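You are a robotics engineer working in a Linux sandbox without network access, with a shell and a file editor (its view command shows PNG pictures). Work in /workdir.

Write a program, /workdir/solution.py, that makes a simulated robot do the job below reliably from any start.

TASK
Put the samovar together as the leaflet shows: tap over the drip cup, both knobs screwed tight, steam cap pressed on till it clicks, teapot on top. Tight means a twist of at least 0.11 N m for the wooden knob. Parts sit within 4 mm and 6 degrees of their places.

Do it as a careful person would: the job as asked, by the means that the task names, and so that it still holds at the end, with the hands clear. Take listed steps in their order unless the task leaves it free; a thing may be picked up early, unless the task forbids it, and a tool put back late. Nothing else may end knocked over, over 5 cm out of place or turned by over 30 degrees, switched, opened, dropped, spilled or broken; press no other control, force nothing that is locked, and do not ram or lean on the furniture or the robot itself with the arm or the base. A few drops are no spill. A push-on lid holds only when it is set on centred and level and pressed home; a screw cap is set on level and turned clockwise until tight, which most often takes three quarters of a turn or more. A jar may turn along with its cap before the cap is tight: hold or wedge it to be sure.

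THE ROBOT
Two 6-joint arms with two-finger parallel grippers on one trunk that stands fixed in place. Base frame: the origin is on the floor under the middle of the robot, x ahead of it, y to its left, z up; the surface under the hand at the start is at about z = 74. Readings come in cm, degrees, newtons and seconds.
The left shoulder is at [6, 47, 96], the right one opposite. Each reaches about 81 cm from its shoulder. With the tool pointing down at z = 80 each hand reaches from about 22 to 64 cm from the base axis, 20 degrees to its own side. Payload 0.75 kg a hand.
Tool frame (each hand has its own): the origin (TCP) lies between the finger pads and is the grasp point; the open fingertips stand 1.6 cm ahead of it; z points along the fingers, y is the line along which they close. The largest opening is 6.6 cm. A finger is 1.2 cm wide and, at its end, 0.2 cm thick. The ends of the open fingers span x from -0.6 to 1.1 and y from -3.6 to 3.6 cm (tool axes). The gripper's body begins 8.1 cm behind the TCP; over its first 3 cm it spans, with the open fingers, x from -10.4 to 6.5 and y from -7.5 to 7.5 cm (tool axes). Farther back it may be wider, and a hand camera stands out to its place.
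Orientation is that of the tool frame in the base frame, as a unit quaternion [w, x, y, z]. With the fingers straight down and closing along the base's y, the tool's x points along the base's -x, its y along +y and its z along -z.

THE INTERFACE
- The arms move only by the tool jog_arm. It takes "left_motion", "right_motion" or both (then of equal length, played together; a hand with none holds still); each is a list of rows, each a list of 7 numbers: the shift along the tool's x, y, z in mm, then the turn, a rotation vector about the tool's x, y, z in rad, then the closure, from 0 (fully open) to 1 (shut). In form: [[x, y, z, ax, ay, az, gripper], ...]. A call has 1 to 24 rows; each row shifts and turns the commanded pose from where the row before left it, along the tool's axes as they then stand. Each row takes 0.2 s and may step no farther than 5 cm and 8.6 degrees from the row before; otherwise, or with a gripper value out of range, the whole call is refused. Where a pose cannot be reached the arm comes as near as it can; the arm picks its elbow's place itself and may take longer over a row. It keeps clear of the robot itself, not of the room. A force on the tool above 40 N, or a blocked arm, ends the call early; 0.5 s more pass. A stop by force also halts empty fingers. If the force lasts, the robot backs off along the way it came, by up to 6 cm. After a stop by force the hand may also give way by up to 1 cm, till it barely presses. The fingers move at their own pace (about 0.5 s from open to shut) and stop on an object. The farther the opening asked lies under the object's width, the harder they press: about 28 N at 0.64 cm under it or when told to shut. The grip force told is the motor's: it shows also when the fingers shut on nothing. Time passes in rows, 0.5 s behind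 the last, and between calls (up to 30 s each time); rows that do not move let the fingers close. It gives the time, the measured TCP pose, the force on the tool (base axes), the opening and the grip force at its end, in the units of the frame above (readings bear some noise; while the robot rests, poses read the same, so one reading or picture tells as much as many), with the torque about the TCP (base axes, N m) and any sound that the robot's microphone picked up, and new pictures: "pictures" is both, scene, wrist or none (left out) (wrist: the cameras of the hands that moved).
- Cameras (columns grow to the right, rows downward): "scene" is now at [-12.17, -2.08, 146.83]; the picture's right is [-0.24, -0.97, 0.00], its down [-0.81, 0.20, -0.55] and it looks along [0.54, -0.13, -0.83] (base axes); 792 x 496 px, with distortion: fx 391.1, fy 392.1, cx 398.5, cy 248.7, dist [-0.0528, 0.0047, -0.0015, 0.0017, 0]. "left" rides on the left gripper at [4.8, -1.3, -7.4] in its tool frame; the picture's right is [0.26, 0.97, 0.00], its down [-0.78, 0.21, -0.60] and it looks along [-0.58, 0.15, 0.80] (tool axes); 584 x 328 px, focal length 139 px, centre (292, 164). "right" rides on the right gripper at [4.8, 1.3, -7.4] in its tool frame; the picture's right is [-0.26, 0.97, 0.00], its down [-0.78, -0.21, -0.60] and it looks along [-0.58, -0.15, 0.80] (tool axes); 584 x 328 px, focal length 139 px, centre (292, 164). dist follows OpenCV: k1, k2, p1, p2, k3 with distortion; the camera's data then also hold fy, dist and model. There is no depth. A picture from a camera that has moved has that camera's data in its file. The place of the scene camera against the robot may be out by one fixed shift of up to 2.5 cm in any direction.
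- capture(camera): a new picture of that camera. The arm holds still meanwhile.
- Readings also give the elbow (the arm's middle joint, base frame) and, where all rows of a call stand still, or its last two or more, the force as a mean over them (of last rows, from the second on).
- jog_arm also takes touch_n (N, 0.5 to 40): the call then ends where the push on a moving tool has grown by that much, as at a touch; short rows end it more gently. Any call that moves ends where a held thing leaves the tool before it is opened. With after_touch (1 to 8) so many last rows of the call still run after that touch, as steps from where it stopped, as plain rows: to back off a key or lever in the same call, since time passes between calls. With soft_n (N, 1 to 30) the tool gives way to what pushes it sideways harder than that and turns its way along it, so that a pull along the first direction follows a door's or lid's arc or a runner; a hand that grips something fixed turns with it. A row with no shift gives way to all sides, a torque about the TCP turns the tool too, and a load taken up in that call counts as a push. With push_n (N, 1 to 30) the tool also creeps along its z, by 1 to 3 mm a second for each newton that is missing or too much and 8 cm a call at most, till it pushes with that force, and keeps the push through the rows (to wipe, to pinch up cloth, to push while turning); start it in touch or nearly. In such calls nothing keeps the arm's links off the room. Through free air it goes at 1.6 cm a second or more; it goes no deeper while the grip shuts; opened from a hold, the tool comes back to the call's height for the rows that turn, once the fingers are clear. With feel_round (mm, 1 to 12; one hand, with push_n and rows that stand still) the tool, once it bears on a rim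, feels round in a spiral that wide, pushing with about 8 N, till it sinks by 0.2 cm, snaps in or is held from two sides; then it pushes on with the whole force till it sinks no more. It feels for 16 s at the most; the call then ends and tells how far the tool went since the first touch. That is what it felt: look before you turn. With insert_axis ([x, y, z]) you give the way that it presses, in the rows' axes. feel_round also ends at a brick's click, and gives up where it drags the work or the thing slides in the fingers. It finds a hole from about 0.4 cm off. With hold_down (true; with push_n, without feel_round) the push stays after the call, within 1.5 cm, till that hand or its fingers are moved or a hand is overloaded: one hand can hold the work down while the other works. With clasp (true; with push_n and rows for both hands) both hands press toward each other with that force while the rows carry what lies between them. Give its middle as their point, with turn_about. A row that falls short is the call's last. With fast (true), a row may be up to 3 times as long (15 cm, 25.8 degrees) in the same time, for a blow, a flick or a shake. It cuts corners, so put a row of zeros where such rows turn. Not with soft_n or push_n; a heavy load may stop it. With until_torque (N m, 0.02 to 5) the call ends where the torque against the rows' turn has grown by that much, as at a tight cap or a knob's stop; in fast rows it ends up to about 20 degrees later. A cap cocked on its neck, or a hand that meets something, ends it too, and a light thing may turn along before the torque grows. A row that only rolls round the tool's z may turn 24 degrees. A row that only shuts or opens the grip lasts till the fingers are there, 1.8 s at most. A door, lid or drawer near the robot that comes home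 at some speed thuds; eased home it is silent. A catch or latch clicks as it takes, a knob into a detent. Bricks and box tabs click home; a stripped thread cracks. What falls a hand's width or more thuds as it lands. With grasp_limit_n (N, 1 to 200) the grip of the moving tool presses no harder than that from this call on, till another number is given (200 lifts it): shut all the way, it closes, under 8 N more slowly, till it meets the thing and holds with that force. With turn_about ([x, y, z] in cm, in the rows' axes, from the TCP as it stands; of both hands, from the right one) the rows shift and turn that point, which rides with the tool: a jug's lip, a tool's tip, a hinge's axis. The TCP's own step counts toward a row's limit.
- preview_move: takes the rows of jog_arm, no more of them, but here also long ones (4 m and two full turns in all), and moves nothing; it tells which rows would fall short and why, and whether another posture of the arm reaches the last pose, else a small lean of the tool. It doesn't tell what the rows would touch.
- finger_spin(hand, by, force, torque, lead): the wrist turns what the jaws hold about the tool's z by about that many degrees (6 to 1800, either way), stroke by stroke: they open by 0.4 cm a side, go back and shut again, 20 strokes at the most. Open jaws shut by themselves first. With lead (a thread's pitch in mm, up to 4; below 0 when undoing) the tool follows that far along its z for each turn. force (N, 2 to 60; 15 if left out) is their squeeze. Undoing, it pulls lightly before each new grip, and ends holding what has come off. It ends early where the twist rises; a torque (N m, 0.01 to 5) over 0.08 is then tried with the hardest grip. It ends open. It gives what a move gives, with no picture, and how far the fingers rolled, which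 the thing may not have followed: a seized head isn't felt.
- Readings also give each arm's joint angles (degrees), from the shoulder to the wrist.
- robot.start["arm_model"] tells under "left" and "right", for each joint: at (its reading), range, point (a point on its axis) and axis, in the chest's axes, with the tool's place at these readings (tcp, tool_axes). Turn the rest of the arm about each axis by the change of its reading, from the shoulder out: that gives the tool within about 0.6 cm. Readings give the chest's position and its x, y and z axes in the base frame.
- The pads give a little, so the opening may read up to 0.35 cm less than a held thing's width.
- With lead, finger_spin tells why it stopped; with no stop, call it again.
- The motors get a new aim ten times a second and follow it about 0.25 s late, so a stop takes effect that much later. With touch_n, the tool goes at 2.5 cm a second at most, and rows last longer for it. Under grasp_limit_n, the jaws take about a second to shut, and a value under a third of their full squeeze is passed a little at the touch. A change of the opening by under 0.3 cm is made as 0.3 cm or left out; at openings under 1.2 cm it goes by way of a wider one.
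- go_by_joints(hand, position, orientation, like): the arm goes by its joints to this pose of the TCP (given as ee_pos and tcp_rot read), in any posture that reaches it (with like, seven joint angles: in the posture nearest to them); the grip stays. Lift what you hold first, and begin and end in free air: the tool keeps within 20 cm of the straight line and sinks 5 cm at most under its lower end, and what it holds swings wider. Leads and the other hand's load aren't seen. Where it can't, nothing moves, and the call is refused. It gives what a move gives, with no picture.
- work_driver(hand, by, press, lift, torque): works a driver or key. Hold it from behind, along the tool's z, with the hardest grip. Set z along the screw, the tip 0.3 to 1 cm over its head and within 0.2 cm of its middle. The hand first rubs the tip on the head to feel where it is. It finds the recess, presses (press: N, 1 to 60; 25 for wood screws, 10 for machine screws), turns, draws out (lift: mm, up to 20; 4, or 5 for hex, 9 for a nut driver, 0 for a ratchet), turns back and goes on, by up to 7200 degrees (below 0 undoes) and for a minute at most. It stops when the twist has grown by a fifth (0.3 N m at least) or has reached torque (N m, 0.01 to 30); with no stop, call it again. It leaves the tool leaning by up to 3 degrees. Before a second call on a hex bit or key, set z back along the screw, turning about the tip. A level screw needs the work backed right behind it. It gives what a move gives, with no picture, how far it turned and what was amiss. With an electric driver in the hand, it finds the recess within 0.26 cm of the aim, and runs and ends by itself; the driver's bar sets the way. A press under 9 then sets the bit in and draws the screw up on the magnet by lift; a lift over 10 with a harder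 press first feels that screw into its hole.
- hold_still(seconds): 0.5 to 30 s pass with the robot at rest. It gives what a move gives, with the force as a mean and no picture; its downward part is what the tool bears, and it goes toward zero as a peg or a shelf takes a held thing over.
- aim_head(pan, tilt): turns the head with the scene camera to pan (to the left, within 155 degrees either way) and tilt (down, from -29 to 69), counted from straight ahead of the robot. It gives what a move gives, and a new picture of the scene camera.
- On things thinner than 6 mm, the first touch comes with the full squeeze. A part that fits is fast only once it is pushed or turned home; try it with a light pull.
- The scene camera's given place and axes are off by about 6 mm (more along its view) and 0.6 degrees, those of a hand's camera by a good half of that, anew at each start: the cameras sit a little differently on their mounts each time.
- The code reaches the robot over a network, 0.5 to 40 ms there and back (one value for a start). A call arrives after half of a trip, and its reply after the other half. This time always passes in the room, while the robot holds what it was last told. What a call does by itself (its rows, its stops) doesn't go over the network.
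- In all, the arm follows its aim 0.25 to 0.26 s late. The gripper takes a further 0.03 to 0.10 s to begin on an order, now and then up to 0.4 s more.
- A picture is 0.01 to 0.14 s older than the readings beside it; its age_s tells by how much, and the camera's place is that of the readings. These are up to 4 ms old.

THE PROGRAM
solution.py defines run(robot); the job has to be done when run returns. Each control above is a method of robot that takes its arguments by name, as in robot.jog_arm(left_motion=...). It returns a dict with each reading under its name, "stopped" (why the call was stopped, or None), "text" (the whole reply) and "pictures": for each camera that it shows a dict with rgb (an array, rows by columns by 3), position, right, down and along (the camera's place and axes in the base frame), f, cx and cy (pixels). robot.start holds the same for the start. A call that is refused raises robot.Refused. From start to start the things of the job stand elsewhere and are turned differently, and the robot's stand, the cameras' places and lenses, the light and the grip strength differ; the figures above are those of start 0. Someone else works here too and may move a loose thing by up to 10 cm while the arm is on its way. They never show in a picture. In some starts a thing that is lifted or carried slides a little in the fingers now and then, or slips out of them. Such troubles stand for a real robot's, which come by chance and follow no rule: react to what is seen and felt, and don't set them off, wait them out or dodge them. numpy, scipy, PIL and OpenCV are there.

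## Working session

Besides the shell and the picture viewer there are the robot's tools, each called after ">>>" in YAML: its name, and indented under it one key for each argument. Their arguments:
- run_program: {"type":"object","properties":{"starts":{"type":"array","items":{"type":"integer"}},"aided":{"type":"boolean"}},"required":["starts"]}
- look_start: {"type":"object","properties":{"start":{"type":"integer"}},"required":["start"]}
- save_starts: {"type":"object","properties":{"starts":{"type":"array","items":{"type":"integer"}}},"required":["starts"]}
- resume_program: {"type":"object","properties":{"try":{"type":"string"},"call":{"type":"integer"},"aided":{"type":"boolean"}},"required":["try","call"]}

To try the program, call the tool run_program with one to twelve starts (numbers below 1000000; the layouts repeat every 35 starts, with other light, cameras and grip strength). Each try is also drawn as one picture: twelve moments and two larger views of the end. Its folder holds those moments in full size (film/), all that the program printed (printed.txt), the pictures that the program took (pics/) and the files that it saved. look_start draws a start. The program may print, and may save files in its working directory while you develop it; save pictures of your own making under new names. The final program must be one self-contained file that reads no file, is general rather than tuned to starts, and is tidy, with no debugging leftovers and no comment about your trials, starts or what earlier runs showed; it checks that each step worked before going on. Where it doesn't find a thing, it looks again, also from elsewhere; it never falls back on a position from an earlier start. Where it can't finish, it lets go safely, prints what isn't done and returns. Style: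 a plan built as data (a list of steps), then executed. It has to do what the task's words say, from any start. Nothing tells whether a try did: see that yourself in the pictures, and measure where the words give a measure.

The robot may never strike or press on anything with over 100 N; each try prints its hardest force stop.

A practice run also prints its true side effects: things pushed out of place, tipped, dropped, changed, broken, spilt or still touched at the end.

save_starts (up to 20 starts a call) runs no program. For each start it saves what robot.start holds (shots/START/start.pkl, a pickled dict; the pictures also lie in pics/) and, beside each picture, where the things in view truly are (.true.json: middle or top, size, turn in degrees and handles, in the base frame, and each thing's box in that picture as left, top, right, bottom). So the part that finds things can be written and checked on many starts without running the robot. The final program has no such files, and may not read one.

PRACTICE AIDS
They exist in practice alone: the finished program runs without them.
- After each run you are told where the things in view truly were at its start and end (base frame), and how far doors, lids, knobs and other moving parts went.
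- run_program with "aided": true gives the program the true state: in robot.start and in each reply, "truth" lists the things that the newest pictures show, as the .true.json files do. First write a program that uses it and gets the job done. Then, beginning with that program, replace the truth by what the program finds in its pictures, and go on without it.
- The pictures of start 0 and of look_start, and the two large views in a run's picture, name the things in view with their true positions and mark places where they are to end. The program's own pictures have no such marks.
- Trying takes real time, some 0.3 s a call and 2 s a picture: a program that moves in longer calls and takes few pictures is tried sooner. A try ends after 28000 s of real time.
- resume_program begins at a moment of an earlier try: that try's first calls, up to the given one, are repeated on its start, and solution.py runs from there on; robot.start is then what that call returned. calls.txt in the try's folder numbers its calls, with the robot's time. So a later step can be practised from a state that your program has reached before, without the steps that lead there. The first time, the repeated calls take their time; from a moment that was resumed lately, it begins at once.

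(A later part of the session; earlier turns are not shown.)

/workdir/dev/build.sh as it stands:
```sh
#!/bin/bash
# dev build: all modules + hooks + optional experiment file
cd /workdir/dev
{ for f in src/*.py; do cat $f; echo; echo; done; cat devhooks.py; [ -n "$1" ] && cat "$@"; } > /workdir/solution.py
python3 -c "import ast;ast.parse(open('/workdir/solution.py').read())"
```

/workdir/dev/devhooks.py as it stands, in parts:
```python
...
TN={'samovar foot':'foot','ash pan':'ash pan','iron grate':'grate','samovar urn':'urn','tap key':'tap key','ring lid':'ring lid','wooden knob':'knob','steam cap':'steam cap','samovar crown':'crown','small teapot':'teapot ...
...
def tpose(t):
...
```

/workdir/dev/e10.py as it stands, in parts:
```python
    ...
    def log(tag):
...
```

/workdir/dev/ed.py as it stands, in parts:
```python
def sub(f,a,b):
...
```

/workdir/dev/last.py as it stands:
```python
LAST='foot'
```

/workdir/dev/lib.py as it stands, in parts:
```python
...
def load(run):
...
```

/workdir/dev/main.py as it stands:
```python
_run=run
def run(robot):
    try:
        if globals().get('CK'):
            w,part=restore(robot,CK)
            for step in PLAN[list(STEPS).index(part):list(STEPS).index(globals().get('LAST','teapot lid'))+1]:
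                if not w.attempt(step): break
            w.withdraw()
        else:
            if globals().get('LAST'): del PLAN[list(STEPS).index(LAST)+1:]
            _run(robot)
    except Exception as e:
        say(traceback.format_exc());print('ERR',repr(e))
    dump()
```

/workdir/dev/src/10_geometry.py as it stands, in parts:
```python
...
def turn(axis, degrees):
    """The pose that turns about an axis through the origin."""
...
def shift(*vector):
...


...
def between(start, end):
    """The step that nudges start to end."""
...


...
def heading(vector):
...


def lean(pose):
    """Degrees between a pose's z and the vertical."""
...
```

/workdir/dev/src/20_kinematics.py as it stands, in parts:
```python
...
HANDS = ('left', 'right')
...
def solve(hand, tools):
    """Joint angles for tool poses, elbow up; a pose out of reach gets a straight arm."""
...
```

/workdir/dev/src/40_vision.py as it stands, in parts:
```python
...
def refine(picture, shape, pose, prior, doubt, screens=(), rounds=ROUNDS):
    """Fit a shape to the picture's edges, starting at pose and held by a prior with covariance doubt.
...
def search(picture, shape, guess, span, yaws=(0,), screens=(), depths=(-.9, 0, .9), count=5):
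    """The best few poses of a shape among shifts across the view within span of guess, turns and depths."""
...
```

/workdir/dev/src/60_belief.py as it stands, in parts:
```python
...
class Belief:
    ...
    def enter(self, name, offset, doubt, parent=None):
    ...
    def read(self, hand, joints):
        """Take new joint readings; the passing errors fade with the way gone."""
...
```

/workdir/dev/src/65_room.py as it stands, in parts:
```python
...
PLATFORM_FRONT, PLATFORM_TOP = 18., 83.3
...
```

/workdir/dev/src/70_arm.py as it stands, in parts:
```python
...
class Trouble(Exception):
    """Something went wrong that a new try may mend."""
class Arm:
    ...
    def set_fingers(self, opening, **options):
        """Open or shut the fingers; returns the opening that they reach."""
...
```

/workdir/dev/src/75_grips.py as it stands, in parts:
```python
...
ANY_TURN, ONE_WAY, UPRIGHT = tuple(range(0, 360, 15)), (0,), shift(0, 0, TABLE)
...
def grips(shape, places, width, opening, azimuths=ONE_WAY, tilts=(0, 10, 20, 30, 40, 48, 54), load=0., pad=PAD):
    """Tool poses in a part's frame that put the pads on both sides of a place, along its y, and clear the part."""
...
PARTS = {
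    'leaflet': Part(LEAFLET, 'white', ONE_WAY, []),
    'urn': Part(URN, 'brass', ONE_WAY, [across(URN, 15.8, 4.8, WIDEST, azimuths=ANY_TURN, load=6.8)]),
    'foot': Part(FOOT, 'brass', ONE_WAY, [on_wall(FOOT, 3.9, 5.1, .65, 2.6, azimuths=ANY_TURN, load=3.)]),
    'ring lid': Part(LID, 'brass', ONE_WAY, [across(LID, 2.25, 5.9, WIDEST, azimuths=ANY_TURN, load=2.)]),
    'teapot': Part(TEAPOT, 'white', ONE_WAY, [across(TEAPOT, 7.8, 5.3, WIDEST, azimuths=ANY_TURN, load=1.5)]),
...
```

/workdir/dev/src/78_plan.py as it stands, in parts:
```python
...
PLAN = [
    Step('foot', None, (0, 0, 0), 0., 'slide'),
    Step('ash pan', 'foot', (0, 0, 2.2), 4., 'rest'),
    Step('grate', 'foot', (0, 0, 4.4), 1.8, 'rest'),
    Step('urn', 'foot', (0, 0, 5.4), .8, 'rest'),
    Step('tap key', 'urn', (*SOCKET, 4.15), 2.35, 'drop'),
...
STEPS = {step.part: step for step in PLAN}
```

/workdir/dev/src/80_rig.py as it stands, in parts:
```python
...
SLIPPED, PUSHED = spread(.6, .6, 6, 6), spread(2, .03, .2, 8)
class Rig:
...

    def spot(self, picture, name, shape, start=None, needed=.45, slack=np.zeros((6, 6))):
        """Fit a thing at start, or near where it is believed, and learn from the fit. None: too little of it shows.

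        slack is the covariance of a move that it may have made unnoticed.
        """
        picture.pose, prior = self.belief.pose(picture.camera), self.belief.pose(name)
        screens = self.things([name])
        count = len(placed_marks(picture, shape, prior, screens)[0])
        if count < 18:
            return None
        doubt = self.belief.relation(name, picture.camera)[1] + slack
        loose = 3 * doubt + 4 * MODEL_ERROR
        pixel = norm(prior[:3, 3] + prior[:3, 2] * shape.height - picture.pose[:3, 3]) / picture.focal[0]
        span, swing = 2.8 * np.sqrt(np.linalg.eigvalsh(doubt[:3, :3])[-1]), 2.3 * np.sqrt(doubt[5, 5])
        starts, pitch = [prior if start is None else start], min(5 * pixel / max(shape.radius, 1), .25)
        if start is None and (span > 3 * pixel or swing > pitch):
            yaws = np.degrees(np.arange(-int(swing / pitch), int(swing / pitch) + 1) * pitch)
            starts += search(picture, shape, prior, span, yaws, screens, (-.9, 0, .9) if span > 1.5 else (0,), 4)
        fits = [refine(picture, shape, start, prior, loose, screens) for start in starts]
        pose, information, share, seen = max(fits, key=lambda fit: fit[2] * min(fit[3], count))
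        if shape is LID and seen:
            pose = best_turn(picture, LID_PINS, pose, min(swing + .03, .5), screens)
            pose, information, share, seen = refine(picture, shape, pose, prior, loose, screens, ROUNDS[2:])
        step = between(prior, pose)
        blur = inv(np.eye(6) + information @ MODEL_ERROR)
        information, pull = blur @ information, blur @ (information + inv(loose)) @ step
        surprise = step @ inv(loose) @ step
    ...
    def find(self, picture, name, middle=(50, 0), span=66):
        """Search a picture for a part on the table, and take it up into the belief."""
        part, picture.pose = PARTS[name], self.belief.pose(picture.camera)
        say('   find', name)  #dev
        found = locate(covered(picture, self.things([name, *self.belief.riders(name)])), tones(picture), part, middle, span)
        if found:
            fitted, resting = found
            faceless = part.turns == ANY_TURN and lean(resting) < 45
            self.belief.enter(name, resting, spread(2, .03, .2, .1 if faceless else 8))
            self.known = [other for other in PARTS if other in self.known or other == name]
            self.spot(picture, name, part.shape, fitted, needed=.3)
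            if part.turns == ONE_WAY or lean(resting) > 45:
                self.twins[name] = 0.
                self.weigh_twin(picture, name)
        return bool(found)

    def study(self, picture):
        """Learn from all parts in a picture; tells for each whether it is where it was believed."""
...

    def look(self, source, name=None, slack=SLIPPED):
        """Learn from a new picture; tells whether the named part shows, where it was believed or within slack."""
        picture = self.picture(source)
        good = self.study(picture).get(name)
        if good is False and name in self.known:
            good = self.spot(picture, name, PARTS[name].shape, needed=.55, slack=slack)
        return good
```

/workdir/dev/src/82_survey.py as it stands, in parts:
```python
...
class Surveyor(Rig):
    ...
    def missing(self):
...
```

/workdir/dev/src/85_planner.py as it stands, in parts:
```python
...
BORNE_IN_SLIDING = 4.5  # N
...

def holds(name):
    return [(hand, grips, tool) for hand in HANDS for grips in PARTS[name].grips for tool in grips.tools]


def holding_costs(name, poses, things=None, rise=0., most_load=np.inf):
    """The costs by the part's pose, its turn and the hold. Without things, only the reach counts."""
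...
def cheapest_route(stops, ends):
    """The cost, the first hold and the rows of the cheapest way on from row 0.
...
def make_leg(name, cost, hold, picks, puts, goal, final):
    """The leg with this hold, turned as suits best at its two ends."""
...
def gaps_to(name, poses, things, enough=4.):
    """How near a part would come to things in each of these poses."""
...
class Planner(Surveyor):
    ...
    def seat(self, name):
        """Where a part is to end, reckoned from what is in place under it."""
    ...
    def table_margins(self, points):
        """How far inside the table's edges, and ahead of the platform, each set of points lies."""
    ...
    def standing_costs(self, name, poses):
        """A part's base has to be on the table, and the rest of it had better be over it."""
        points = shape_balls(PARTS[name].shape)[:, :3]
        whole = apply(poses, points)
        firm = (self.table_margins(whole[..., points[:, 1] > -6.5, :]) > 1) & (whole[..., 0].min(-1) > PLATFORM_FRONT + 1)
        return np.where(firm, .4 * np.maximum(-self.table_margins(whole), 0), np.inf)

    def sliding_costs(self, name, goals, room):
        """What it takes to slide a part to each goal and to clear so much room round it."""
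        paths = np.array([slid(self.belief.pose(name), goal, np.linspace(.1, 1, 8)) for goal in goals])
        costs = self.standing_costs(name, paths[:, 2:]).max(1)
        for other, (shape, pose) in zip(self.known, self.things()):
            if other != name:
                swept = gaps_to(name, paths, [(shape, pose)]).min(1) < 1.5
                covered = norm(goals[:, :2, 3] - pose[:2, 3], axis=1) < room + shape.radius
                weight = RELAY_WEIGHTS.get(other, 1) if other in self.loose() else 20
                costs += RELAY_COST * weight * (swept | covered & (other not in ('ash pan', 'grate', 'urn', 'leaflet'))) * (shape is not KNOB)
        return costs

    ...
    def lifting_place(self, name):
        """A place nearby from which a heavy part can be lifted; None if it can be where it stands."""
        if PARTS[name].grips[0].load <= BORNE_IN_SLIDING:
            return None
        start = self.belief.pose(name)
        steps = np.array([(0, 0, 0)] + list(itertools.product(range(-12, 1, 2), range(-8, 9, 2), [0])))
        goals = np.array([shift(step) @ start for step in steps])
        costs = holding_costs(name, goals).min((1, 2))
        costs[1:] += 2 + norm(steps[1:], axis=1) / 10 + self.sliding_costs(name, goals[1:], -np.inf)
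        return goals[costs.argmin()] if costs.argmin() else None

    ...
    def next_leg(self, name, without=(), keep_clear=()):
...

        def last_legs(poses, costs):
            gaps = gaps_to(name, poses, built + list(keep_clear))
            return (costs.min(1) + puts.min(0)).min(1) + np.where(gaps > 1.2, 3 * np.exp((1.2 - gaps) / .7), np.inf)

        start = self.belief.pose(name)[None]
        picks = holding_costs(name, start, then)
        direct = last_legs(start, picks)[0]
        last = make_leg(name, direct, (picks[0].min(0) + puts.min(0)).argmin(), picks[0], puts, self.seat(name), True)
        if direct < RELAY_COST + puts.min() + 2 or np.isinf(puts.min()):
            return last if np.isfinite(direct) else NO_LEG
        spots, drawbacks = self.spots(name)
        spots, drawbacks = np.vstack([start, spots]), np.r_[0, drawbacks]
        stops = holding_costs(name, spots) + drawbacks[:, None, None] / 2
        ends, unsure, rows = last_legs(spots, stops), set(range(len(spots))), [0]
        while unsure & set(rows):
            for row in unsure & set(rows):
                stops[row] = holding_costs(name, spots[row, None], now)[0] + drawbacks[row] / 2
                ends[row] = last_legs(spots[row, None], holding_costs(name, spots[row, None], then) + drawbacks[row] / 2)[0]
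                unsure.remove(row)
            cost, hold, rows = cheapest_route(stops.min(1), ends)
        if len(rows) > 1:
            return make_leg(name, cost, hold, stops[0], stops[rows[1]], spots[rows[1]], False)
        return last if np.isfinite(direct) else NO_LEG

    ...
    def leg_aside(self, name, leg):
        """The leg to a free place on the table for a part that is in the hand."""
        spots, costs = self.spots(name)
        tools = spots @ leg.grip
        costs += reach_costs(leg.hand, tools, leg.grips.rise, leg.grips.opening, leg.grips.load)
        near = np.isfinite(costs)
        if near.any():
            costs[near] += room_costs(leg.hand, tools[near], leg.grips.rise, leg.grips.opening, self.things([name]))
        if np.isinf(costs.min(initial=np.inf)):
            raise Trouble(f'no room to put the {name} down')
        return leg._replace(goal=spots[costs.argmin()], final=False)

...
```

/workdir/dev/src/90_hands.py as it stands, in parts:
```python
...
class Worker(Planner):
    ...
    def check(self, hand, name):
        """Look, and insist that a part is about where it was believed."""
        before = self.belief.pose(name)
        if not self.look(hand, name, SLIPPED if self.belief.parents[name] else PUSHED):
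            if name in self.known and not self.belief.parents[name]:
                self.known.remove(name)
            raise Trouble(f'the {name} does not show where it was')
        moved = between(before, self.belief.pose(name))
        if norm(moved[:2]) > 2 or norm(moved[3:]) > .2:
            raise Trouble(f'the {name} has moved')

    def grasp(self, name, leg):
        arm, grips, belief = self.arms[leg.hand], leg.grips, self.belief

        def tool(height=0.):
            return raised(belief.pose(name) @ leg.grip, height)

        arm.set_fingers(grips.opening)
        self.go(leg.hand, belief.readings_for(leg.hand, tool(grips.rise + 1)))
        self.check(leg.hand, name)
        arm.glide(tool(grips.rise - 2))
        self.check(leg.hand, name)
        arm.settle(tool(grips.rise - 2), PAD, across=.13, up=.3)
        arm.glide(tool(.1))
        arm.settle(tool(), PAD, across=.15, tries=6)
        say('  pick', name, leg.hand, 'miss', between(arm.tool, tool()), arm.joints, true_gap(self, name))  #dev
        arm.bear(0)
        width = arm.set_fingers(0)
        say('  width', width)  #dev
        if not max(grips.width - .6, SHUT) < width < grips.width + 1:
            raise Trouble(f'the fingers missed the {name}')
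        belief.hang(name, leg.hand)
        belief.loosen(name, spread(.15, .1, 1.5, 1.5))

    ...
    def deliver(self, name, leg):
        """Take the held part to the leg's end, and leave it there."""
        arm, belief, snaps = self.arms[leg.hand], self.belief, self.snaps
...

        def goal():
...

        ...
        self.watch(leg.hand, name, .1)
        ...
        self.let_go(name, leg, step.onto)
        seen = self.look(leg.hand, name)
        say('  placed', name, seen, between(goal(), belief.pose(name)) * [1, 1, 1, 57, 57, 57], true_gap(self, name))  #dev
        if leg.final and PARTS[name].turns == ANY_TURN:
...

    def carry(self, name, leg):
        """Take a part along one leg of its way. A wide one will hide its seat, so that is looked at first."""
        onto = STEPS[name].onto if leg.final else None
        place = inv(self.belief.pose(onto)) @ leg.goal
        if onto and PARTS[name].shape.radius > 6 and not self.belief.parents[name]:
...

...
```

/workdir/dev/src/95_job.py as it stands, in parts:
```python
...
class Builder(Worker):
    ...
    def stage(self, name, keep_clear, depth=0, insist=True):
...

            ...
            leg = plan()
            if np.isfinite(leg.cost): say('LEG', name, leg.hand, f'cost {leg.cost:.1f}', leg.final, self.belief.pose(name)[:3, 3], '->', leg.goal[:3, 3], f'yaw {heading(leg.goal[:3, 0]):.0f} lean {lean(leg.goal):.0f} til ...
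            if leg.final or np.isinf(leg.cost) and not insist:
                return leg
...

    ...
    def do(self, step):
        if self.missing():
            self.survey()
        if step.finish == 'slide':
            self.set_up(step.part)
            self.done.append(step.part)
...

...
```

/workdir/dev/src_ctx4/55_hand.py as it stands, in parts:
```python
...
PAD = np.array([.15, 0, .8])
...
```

```bash
cd /workdir/dev; python3 - <<'E'
exec(open('/workdir/dev/ed.py').read())
sub('85_planner.py','''def holds(name):''','''def swing_costs(hand, tools, others):
    """A slanted hand that rolls far between two poses tilts its load on the way, and a heavy one swings in the fingers."""
    roll = solve(hand, tools)[..., 3::2].sum(-1) - solve(hand, others)[..., 3::2].sum(-1)
    tilts = np.degrees(np.arccos(np.clip(-tools[..., 2, 2], -1, 1)))
    return np.where(tilts * (1 - np.cos(np.radians(roll) / 2)) > 13, np.inf, 0)


def heavy(name):
    return PARTS[name].grips[0].load > BORNE_IN_SLIDING


def carrying_costs(name, poses, other):
    """The costs by pose and hold of carrying a part between each pose and the other one."""
    if not heavy(name):
        return np.zeros((len(poses), 1))
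    tools = PARTS[name].grips[0].tools
    return np.hstack([swing_costs(hand, poses[:, None] @ tools, other @ tools) for hand in HANDS])


def holds(name):''')
sub('85_planner.py','''        if PARTS[name].grips[0].load <= BORNE_IN_SLIDING:
            return None''','''        if not heavy(name):
            return None''')
sub('85_planner.py','''        def last_legs(poses, costs):
            gaps = gaps_to(name, poses, built + list(keep_clear))
            return (costs.min(1) + puts.min(0)).min(1) + np.where(gaps > 1.2, 3 * np.exp((1.2 - gaps) / .7), np.inf)

        start = self.belief.pose(name)[None]
        picks = holding_costs(name, start, then)
        direct = last_legs(start, picks)[0]
        last = make_leg(name, direct, (picks[0].min(0) + puts.min(0)).argmin(), picks[0], puts, self.seat(name), True)
''','''        def last_legs(poses, costs):
            gaps = gaps_to(name, poses, built + list(keep_clear))[:, None]
            crowding = np.where(gaps > 1.2, 3 * np.exp((1.2 - gaps) / .7), np.inf) * (not self.belief.parents[name] or 0)
            return costs.min(1) + carrying_costs(name, poses, self.seat(name)) + puts.min(0) + crowding

        start = self.belief.pose(name)[None]
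        picks = holding_costs(name, start, then)
        direct = last_legs(start, picks).min()
        last = make_leg(name, direct, last_legs(start, picks).argmin(), picks[0], puts, self.seat(name), True)
''')
sub('85_planner.py'," * (not self.belief.parents[name] or 0)","")
sub('85_planner.py','''        ends, unsure, rows = last_legs(spots, stops), set(range(len(spots))), [0]
''','''        ends, unsure, rows = last_legs(spots, stops).min(1), set(range(len(spots))), [0]
        swings = carrying_costs(name, spots, start)
''')
sub('85_planner.py',"then) + drawbacks[row] / 2)[0]","then) + drawbacks[row] / 2).min()")
sub('85_planner.py',"cheapest_route(stops.min(1), ends)","cheapest_route(stops.min(1) + swings, ends)")
sub('85_planner.py','''        near = np.isfinite(costs)
''','''        if heavy(name):
            costs += swing_costs(leg.hand, tools, self.arms[leg.hand].tool)
        near = np.isfinite(costs)
''')
sub('85_planner.py','''        firm = (self.table_margins(whole[..., points[:, 1] > -6.5, :]) > 1) & (whole[..., 0].min(-1) > PLATFORM_FRONT + 1)
        return np.where(firm, .4 * np.maximum(-self.table_margins(whole), 0), np.inf)''','''        firm, ahead = self.table_margins(whole[..., points[:, 1] > -6.5, :]) > 1, whole[..., 0].min(-1) - PLATFORM_FRONT
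        costs = .4 * np.maximum(-self.table_margins(whole), 0) + np.maximum(2 - ahead, 0)
        return np.where(firm & (ahead > 1), costs, np.inf)''')
sub('85_planner.py','''        costs = self.standing_costs(name, paths[:, 2:]).max(1)
''','''        costs = self.standing_costs(name, paths[:, 2:]).max(1)
        costs[norm(goals - self.belief.pose(name), axis=(1, 2)) < .01] = 0
''')
sub('95_job.py',"            if np.isfinite(leg.cost): say('LEG', name, leg.hand, f'cost {leg.cost:.1f}', leg.final, self.belief.pose(name)[:3, 3], '->', leg.goal[:3, 3], f'yaw {heading(leg.goal[:3, 0]):.0f} lean {lean(leg.goal):.0f} tilt {180 - lean(leg.goal @ leg.grip):.0f}')  #dev\n","")
sub('90_hands.py','''        onto = STEPS[name].onto if leg.final else None
''','''        say('LEG', name, leg.hand, f'cost {leg.cost:.1f}', leg.final, self.belief.pose(name)[:3, 3].round(), '->', leg.goal[:3, 3].round(), f'yaw {heading(leg.goal[:3, 0]):.0f} lean {lean(leg.goal):.0f} tilt {180 - lean(leg.goal @ leg.grip):.0f}')  #dev
        onto = STEPS[name].onto if leg.final else None
''')
sub('90_hands.py','''        if not self.look(hand, name, SLIPPED if self.belief.parents[name] else PUSHED):
            if name in self.known and not self.belief.parents[name]:
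                self.known.remove(name)
            raise''','''        if not self.look(hand, name):
            raise''')
sub('90_hands.py','''        arm.set_fingers(grips.opening)
''','''        if self.missing():
            raise Trouble('lost sight of ' + ', '.join(self.missing()))
        arm.set_fingers(grips.opening)
''')
sub('90_hands.py','''        self.check(leg.hand, name)
        say('  dragged''','''        self.look(leg.hand, name)
        say('  dragged''')
sub('80_rig.py','''    def look(self, source, name=None, slack=SLIPPED):
        """Learn from a new picture; tells whether the named part shows, where it was believed or within slack."""
        picture = self.picture(source)
        good = self.study(picture).get(name)
        if good is False and name in self.known:
            good = self.spot(picture, name, PARTS[name].shape, needed=.55, slack=slack)
        return good
''','''    def look(self, source, name=None):
        """Learn from a new picture; tells whether the named part shows, where it was believed or nearby."""
        picture = self.picture(source)
        good = self.study(picture).get(name)
        if good is not False or name not in self.known:
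            return good
        shape, pose, parent = PARTS[name].shape, self.belief.pose(name), self.belief.parents[name]
        if parent in HANDS:
            pivot = self.belief.pose(parent) @ shift(PAD)
            starts = pivot @ turn(Y, range(-32, 33, 4)) @ inv(pivot) @ pose
            slack = slip_doubt(pivot, pose)
            return (self.spot(picture, name, shape, needed=.55, slack=SLIPPED)
                    or self.spot(picture, name, shape, list(starts), .55, slack))
        if self.spot(picture, name, shape, needed=.55, slack=SLIPPED if parent else PUSHED):
            return True
        return not parent and self.find(picture, name, pose[:2, 3], 14)
''')
sub('80_rig.py','''            slack = slip_doubt(pivot, pose)
''','''            swing = between(pose, starts[10])
            slack = 4 * np.outer(swing, swing) + SLIPPED / 4
''')
sub('80_rig.py',"shape, start=None, needed","shape, starts=None, needed")
sub('80_rig.py',"Fit a thing at start, or near","Fit a thing from the best of starts, or near")
sub('80_rig.py','''        starts, pitch = [prior if start is None else start], min(5 * pixel / max(shape.radius, 1), .25)
        if start is None and (span > 3 * pixel or swing > pitch):
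            yaws = np.degrees(np.arange(-int(swing / pitch), int(swing / pitch) + 1) * pitch)
            starts += search(picture, shape, prior, span, yaws, screens, (-.9, 0, .9) if span > 1.5 else (0,), 4)
        fits = [refine(picture, shape, start, prior, loose, screens) for start in starts]''','''        pitch = min(5 * pixel / max(shape.radius, 1), .25)
        if not starts and (span > 3 * pixel or swing > pitch):
            yaws = np.degrees(np.arange(-int(swing / pitch), int(swing / pitch) + 1) * pitch)
            starts = [prior] + search(picture, shape, prior, span, yaws, screens, (-.9, 0, .9) if span > 1.5 else (0,), 4)
        fits = [refine(picture, shape, start, prior, loose, screens) for start in starts or [prior]]''')
sub('80_rig.py',"part.shape, fitted, needed=.3","part.shape, [fitted], needed=.3")
sub('80_rig.py','''        say('   find', name)  #dev
''','''        self.known = [other for other in self.known if other != name]
        say('   find', name)  #dev
''')
sub('80_rig.py','''                self.known.remove(name)
                self.find(picture, name, pose[:2, 3], 14)''','''                seen[name] = self.find(picture, name, pose[:2, 3], 14)''')
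E
cat > paper.py <<'E'
exec(open('lib.py').read())
import time
def say(*a): pass
def checkpoint(*a): pass
class Fake:
    def __init__(s,n): s.start=pickle.load(open(f'/workdir/shots/{n}/start.pkl','rb'))
class B(Builder):
    def carry(s,name,leg):
        s.log.append(f"{name[-4:] if 'lid' not in name else name[0]+'lid'}{leg.hand[0].upper()}{'' if leg.final else '~'}")
        s.belief.enter(name,inv(s.belief.pose(STEPS[name].onto))@leg.goal if leg.final else leg.goal,np.eye(6)*1e-6,STEPS[name].onto if leg.final else None)
        if leg.final:
            s.fastened.append(name)
            if PARTS[name].turns==ANY_TURN: s.belief.offsets[name]=shift(STEPS[name].seat)
    def drag(s,name,leg): s.log.append(f'slide-{name}');s.belief.enter(name,leg.goal,np.eye(6)*1e-6)
    def park(s,h): pass
    def look(s,*a): pass
import json
for n in map(int,sys.argv[1:]):
    t0=time.time();w=B(Fake(n));w.log=[];k=0;T={}
    for f in sorted(glob.glob(f'/workdir/shots/{n}/pics/*.true.json')):
        d=json.load(open(f));d=d if isinstance(d,list) else next(v for v in d.values() if isinstance(v,list))
        for t in d: T[t['name']+str(t['centre'])]=t
    for t in T.values():
        m=TN.get(t['name'])
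        if m=='knob': m=('first knob','second knob')[k];k+=1
        if m: w.belief.enter(m,tpose(t),np.eye(6)*1e-6);w.known.append(m)
        elif t['name']=='leaflet': w.belief.enter('leaflet',shift(t['centre'][:2],74)@turn(Z,t['yaw']),np.eye(6)*1e-6);w.known.append('leaflet')
    if w.missing(): print(n,'missing',w.missing());continue
    x=w.belief.pose('key block')[0,3]-11;w.table=np.array([[x,-62],[90,-62],[90,62],[x,62]],float)
    try:
        for st in PLAN: w.do(st)
        print(n,'OK',len(w.log),*[l for l in w.log if '~' in l or 'slide' in l],f'{time.time()-t0:.0f}s',flush=True)
    except Trouble as e: print(n,'FAIL',e,*w.log,flush=True)
E
(python3 paper.py 0 1 2 > /tmp/a.txt 2>&1 & python3 paper.py 3 4 5 > /tmp/b.txt 2>&1; wait); cat /tmp/a.txt /tmp/b.txt | tail -20; cat pp.sh
```

```text
0 OK 17 urnL~ knobR~ knobR~ knobL~ knobL~ slide-foot 26s
1 OK 16 knobL~ knobR~ knobL~ knobL~ slide-foot 21s
2 OK 16 knobR~ knobR~ knobL~ knobL~ slide-foot 23s
3 OK 18  keyL~ knobL~ knobL~ knobL~ knobL~  capL~ slide-foot 27s
4 OK 19  panL~ rlidR~ knobL~ knobL~ knobL~ knobL~  capL~ slide-foot 31s
5 OK 19  keyL~ knobR~ knobR~ knobL~ tlidR~ slide-foot slide-urn urnL~ 29s
export OMP_NUM_THREADS=1 OPENBLAS_NUM_THREADS=1; (python3 paper.py $1 $(seq 0 2 34) > /tmp/p0 2>/tmp/e0 & python3 paper.py $1 $(seq 1 2 34) > /tmp/p1 2>/tmp/e1; wait); sort -n /tmp/p0 /tmp/p1 | cut -c1-330; tail -n 4 /tmp/e0 /tmp/e1
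```

```bash
cd /workdir/dev; echo "" > last.py; ./build.sh main.py e10.py last.py; cp -r src src_ctx6a; (./pp.sh > /tmp/pp.txt 2>&1 &)
```

```text
(no output)
```

>>> run_program:
  starts: [70,72,74,75]
  aided: true

```text
start 70: the program ran to its end; ended at 1379 s after 695 calls; force stops 0; side effects: none; picture: runs/024_start70/film.png
truly, at the start (base frame, cm): samovar foot middle [43.6, -3.5, 77.1], turned -94.0 degrees; ash pan middle [33.3, -17.0, 75.0], turned 45.0 degrees; iron grate middle [34.0, -26.5, 75.4], turned -90.0 degrees; samovar urn middle [64.2, 21.4, 82.9], turned 72.0 degrees; ring lid middle [49.3, -22.4, 75.7], turned -106.0 degrees; samovar crown middle [54.1, -45.6, 76.2], turned -54.0 degrees; small teapot middle [36.0, -52.8, 77.9], turned -168.0 degrees; small teapot lid middle [24.9, -34.7, 75.6], turned 122.0 degrees; tap key middle [39.6, 27.8, 77.1], turned 54.0 degrees; wooden knob middle [33.3, 9.0, 75.2], turned 133.0 degrees; wooden knob middle [26.3, -10.9, 75.2], turned 72.0 degrees; steam cap middle [62.4, -2.8, 75.0], turned 96.0 degrees; key block middle [30.0, 31.0, 75.1], turned -90.0 degrees
truly, at the end (base frame, cm): samovar foot middle [31.0, 0.3, 77.1], turned -91.0 degrees; samovar urn middle [33.2, 0.2, 88.3], turned -91.0 degrees; ring lid middle [37.0, 0.0, 93.5], turned -81.0 degrees; samovar crown middle [54.1, -45.6, 76.2], turned -54.0 degrees; small teapot middle [36.0, -52.8, 77.9], turned -168.0 degrees; small teapot lid middle [24.9, -34.7, 75.6], turned 122.0 degrees; tap key middle [24.7, 0.3, 86.7], turned -109.0 degrees; wooden knob middle [47.0, 21.4, 75.8], turned -125.0 degrees; wooden knob middle [38.0, -6.1, 94.6], turned 130.0 degrees; key block middle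 [30.0, 31.0, 75.1], turned -90.0 degrees
urn: the left arm was stopped: stopped in row 5 (left hand): the held thing left the tool; the commanded pose is now the measured one
first knob: the right arm was stopped: stopped in row 13 (right hand): the held thing left the tool; the commanded pose is now the measured one
first knob: not found: first knob
first knob: not found: first knob
first knob: not found: first knob
first knob: not found: first knob
first knob: not found: first knob
Not done: first knob, second knob, steam cap, crown, teapot, teapot lid

start 72: the program ran to its end; ended at 1436 s after 687 calls; force stops 0; side effects: none; picture: runs/024_start72/film.png
truly, at the start (base frame, cm): samovar foot middle [49.6, -2.6, 77.1], turned -88.0 degrees; ash pan middle [32.8, -11.9, 75.0], turned 178.0 degrees; iron grate middle [36.8, -23.7, 75.4], turned -104.0 degrees; samovar urn middle [50.0, 19.9, 82.9], turned -12.0 degrees; ring lid middle [50.8, -21.4, 75.7], turned -88.0 degrees; samovar crown middle [54.7, -38.9, 76.2], turned -33.0 degrees; small teapot middle [33.4, -41.8, 77.9], turned -105.0 degrees; small teapot lid middle [25.4, -24.1, 75.6], turned 157.0 degrees; tap key middle [29.8, 22.7, 77.1], turned 121.0 degrees; wooden knob middle [22.4, -5.9, 75.2], turned -169.0 degrees; wooden knob middle [30.1, 10.4, 75.2], turned 43.0 degrees; steam cap middle [24.3, -13.5, 75.0], turned 35.0 degrees; key block middle [30.0, 31.0, 75.1], turned -90.0 degrees
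truly, at the end (base frame, cm): samovar foot middle [32.2, -0.3, 77.1], turned -88.0 degrees; samovar urn middle [34.5, -0.4, 88.3], turned -85.0 degrees; ring lid middle [38.2, 0.0, 93.5], turned -93.0 degrees; samovar crown middle [54.7, -38.9, 76.2], turned -33.0 degrees; small teapot middle [33.4, -41.8, 77.9], turned -105.0 degrees; small teapot lid middle [25.4, -24.1, 75.6], turned 157.0 degrees; tap key middle [26.1, -1.1, 86.7], turned 94.0 degrees; wooden knob middle [37.9, -6.2, 94.6], turned 103.0 degrees; wooden knob middle [42.3, 39.5, 75.8], turned 23.0 degrees; steam cap middle [24.3, -13.5, 75.0], turned 35.0 degrees; key block middle [30.0, 31.0, 75.1], turned -90.0 degrees
ring lid: the right arm was stopped: stopped in row 5 (right hand): the held thing left the tool; the commanded pose is now the measured one
first knob: the right arm was stopped: stopped in row 5 (right hand): the held thing left the tool; the commanded pose is now the measured one
first knob: not found: first knob
first knob: not found: first knob
first knob: not found: first knob
first knob: not found: first knob
first knob: not found: first knob
Not done: first knob, second knob, steam cap, crown, teapot, teapot lid

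start 74: the program ran to its end; ended at 1407 s after 710 calls; force stops 0; side effects: none; picture: runs/024_start74/film.png
truly, at the start (base frame, cm): samovar foot middle [58.5, 12.5, 77.1], turned -77.0 degrees; ash pan middle [36.0, 0.6, 75.0], turned 161.0 degrees; iron grate middle [28.3, -15.7, 75.4], turned -56.0 degrees; samovar urn middle [53.6, 38.7, 82.9], turned -173.0 degrees; ring lid middle [51.8, -7.0, 75.7], turned 99.0 degrees; samovar crown middle [51.5, -24.5, 76.2], turned 113.0 degrees; small teapot middle [35.4, -31.7, 77.9], turned 117.0 degrees; small teapot lid middle [47.8, -44.4, 75.6], turned 104.0 degrees; tap key middle [32.9, 48.4, 77.1], turned 40.0 degrees; wooden knob middle [30.9, 22.3, 75.2], turned -166.0 degrees; wooden knob middle [27.7, 14.8, 75.2], turned -142.0 degrees; steam cap middle [40.8, 18.9, 75.0], turned 122.0 degrees; key block middle [30.0, 41.0, 75.1], turned -90.0 degrees
truly, at the end (base frame, cm): samovar foot middle [26.1, 2.1, 77.1], turned -48.0 degrees; samovar urn middle [27.6, 3.8, 88.3], turned -51.0 degrees; ring lid middle [30.6, 6.1, 93.5], turned -54.0 degrees; samovar crown middle [51.5, -24.5, 76.2], turned 113.0 degrees; small teapot middle [35.4, -31.7, 77.9], turned 117.0 degrees; small teapot lid middle [47.8, -44.4, 75.6], turned 104.0 degrees; tap key middle [21.1, -1.6, 86.7], turned -52.0 degrees; wooden knob middle [34.2, 1.1, 94.6], turned -24.0 degrees; wooden knob middle [39.2, 27.5, 75.8], turned -123.0 degrees; steam cap middle [40.8, 18.9, 75.0], turned 122.0 degrees; key block middle [30.0, 41.0, 75.1], turned -90.0 degrees
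first knob: the left arm was stopped: stopped in row 15 (left hand): the held thing left the tool; the commanded pose is now the measured one
first knob: not found: first knob
first knob: not found: first knob
first knob: not found: first knob
first knob: not found: first knob
first knob: not found: first knob
Not done: first knob, second knob, steam cap, crown, teapot, teapot lid

start 75: the program ran to its end; ended at 818 s after 473 calls; force stops 0; side effects: none; picture: runs/024_start75/film.png
truly, at the start (base frame, cm): samovar foot middle [46.5, 1.3, 77.1], turned -85.0 degrees; ash pan middle [26.0, -23.1, 75.0], turned 78.0 degrees; iron grate middle [37.3, -23.8, 75.4], turned -71.0 degrees; samovar urn middle [69.0, 26.7, 82.9], turned 148.0 degrees; ring lid middle [55.6, -19.4, 75.7], turned -99.0 degrees; samovar crown middle [52.2, -39.5, 76.2], turned -47.0 degrees; small teapot middle [36.1, -41.7, 77.9], turned -131.0 degrees; small teapot lid middle [28.4, -3.5, 75.6], turned -112.0 degrees; tap key middle [39.4, 15.4, 77.1], turned -49.0 degrees; wooden knob middle [31.7, 13.0, 75.2], turned -119.0 degrees; wooden knob middle [25.8, -12.1, 75.2], turned -147.0 degrees; steam cap middle [25.5, 24.1, 75.0], turned 178.0 degrees; key block middle [30.0, 36.0, 75.1], turned -90.0 degrees
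truly, at the end (base frame, cm): samovar foot middle [31.9, -2.4, 77.1], turned -84.0 degrees; samovar urn middle [34.1, -2.1, 88.3], turned -86.0 degrees; ring lid middle [55.6, -19.4, 75.7], turned -99.0 degrees; samovar crown middle [52.2, -39.5, 76.2], turned -47.0 degrees; small teapot middle [36.1, -41.7, 77.9], turned -131.0 degrees; small teapot lid middle [55.7, -52.3, 75.6], turned -83.0 degrees; tap key middle [42.4, 20.3, 75.3], turned 54.0 degrees; wooden knob middle [41.7, 38.9, 75.8], turned 40.0 degrees; wooden knob middle [43.8, -53.1, 75.8], turned -92.0 degrees; steam cap middle [25.5, 24.1, 75.0], turned 178.0 degrees; key block middle [30.0, 36.0, 75.1], turned -90.0 degrees
urn: the urn has moved
tap key: the fingers missed the tap key
tap key: the fingers missed the tap key
tap key: the tap key has moved
tap key: the tap key has moved
tap key: the fingers missed the tap key
tap key: the fingers missed the tap key
Not done: tap key, ring lid, first knob, second knob, steam cap, crown, teapot, teapot lid
```

```bash
cd /workdir/dev; ls -la . src; wc -l src/*; cat build.sh; cat brief.sh; cat /tmp/pp.txt | tail -50
```

```text
.:
total 79088
drwxr-xr-x 5 agent agent     4096 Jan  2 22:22 .
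drwxr-xr-x 7 agent agent     4096 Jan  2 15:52 ..
-rw-r--r-- 1 agent agent     1056 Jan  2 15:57 a1.py
-rw-r--r-- 1 agent agent      534 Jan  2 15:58 a2.py
-rw-r--r-- 1 agent agent      678 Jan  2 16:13 a3.py
-rw-r--r-- 1 agent agent     1959 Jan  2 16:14 a4.py
-rw-r--r-- 1 agent agent      635 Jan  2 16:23 a5.py
-rw-r--r-- 1 agent agent      471 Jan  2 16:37 a6.py
-rw-r--r-- 1 agent agent     1540 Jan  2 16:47 a7.py
-rw-r--r-- 1 agent agent      886 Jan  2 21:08 aided.py
-rw-r--r-- 1 agent agent     4342 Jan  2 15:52 base0.py
-rwxr-xr-x 1 agent agent      288 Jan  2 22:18 brief.sh
-rwxr-xr-x 1 agent agent      276 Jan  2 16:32 build.sh
-rw-r--r-- 1 agent agent      711 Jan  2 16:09 c1.py
-rw-r--r-- 1 agent agent     1635 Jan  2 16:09 c2.py
-rw-r--r-- 1 agent agent     1931 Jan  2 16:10 c3.py
-rw-r--r-- 1 agent agent     2284 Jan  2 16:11 c4.py
-rw-r--r-- 1 agent agent     1177 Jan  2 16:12 c5.py
-rw-r--r-- 1 agent agent     6964 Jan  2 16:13 cal.py
-rw-r--r-- 1 agent agent      344 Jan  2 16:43 calls.py
-rw-r--r-- 1 agent agent      920 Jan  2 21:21 dbg.py
-rw-r--r-- 1 agent agent     4070 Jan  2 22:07 devhooks.py
-rw-r--r-- 1 agent agent     1502 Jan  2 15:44 e1.py
-rw-r--r-- 1 agent agent     1587 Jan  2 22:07 e10.py
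-rw-r--r-- 1 agent agent     1674 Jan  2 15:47 e2.py
-rw-r--r-- 1 agent agent     1191 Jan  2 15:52 e3.py
-rw-r--r-- 1 agent agent     2509 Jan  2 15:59 e4.py
-rw-r--r-- 1 agent agent     1721 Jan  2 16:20 e5.py
-rw-r--r-- 1 agent agent     2369 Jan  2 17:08 e6.py
-rw-r--r-- 1 agent agent     1245 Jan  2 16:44 e7.py
-rw-r--r-- 1 agent agent     1942 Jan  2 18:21 e8.py
-rw-r--r-- 1 agent agent      236 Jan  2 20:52 e9.py
-rw-r--r-- 1 agent agent      165 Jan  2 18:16 ed.py
-rw-r--r-- 1 agent agent    87545 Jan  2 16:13 err.pkl
-rw-r--r-- 1 agent agent     1649 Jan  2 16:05 f1.py
-rw-r--r-- 1 agent agent     1224 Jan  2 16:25 f2.py
-rw-r--r-- 1 agent agent     3473 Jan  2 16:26 f3.py
-rw-r--r-- 1 agent agent     1714 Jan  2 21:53 f4.py
-rw-r--r-- 1 agent agent      744 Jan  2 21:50 f5.py
-rw-r--r-- 1 agent agent     1394 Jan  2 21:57 g1.py
-rw-r--r-- 1 agent agent     1887 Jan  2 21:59 g2.py
-rw-r--r-- 1 agent agent     1539 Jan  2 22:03 g3.py
-rw-r--r-- 1 agent agent     2374 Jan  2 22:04 g4.py
-rw-r--r-- 1 agent agent      701 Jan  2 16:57 k1.py
-rw-r--r-- 1 agent agent      679 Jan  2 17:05 k2.py
-rw-r--r-- 1 agent agent     1670 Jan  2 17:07 k3.py
-rw-r--r-- 1 agent agent      926 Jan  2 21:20 kn.py
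-rw-r--r-- 1 agent agent        1 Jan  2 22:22 last.py
-rw-r--r-- 1 agent agent     1786 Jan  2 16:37 lib.py
-rw-r--r-- 1 agent agent      597 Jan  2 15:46 m1.py
-rw-r--r-- 1 agent agent      439 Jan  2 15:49 m2.py
-rw-r--r-- 1 agent agent      489 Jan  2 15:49 m3.py
-rw-r--r-- 1 agent agent      269 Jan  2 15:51 m4.py
-rw-r--r-- 1 agent agent      391 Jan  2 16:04 m5.py
-rw-r--r-- 1 agent agent      702 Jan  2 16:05 m6.py
-rw-r--r-- 1 agent agent      493 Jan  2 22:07 main.py
-rw-r--r-- 1 agent agent     1037 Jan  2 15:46 mont.py
-rw-r--r-- 1 agent agent     1847 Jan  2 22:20 paper.py
-rw-r--r-- 1 agent agent     2084 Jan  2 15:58 pnp.py
-rw-r--r-- 1 agent agent      233 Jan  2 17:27 pp.sh
-rw-r--r-- 1 agent agent     1238 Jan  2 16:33 s1.py
-rwxr-xr-x 1 agent agent      233 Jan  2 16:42 show.sh
drwxr-xr-x 2 agent agent     4096 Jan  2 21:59 src
drwxr-xr-x 2 agent agent     4096 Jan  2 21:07 src_ctx4
drwxr-xr-x 2 agent agent     4096 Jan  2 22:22 src_ctx6a
-rw-r--r-- 1 agent agent     1237 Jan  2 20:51 t1.py
-rw-r--r-- 1 agent agent     1235 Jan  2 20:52 t2.py
-rw-r--r-- 1 agent agent     1367 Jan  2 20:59 t3.py
-rw-r--r-- 1 agent agent     1725 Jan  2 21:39 t4.py
-rw-r--r-- 1 agent agent      900 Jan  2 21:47 t5.py
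-rw-r--r-- 1 agent agent      748 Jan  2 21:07 tabc.py
-rw-r--r-- 1 agent agent      474 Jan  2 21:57 tb.py
-rw-r--r-- 1 agent agent 49852403 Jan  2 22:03 tea.pkl
-rw-r--r-- 1 agent agent      925 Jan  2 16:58 views.py
-rw-r--r-- 1 agent agent 30739825 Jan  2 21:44 wrist.pkl

src:
total 148
drwxr-xr-x 2 agent agent  4096 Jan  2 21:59 .
drwxr-xr-x 5 agent agent  4096 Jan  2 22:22 ..
-rw-r--r-- 1 agent agent   177 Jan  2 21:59 00_head.py
-rw-r--r-- 1 agent agent  2057 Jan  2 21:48 10_geometry.py
-rw-r--r-- 1 agent agent  3649 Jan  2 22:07 20_kinematics.py
-rw-r--r-- 1 agent agent  3885 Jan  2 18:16 30_marks.py
-rw-r--r-- 1 agent agent  8800 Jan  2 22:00 40_vision.py
-rw-r--r-- 1 agent agent  6895 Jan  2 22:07 50_parts.py
-rw-r--r-- 1 agent agent  2139 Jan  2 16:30 55_hand.py
-rw-r--r-- 1 agent agent  6483 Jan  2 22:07 60_belief.py
-rw-r--r-- 1 agent agent  3531 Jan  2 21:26 65_room.py
-rw-r--r-- 1 agent agent  8310 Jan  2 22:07 70_arm.py
-rw-r--r-- 1 agent agent  2828 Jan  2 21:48 75_grips.py
-rw-r--r-- 1 agent agent  8592 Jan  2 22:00 77_finder.py
-rw-r--r-- 1 agent agent  1014 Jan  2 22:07 78_plan.py
-rw-r--r-- 1 agent agent  9012 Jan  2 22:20 80_rig.py
-rw-r--r-- 1 agent agent  4143 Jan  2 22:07 82_survey.py
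-rw-r--r-- 1 agent agent 16233 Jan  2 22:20 85_planner.py
-rw-r--r-- 1 agent agent 10885 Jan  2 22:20 90_hands.py
-rw-r--r-- 1 agent agent  6093 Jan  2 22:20 95_job.py
    10 src/00_head.py
    70 src/10_geometry.py
    69 src/20_kinematics.py
    73 src/30_marks.py
   159 src/40_vision.py
   116 src/50_parts.py
    38 src/55_hand.py
   128 src/60_belief.py
    69 src/65_room.py
   158 src/70_arm.py
    46 src/75_grips.py
   151 src/77_finder.py
    21 src/78_plan.py
   155 src/80_rig.py
    89 src/82_survey.py
   304 src/85_planner.py
   213 src/90_hands.py
   144 src/95_job.py
  2013 total
#!/bin/bash
# dev build: all modules + hooks + optional experiment file
cd /workdir/dev
{ for f in src/*.py; do cat $f; echo; echo; done; cat devhooks.py; [ -n "$1" ] && cat "$@"; } > /workdir/solution.py
python3 -c "import ast;ast.parse(open('/workdir/solution.py').read())"
#!/bin/bash
# brief.sh RUN [extra pattern]: key lines of each start of a run
for d in /workdir/runs/$1*; do echo "== $(basename $d)"; grep -E "TROUBLE|STOPPED|VANISHED|UNSEEN|Error|SOUND${2:+|$2}" $d/say.txt | sed -E 's/TRUE z \[[^]]*\] //; s/ +/ /g; s/\[ /[/g' | cut -c1-${3:-150}; done
bash: line 327: ./pp.sh: Permission denied
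```

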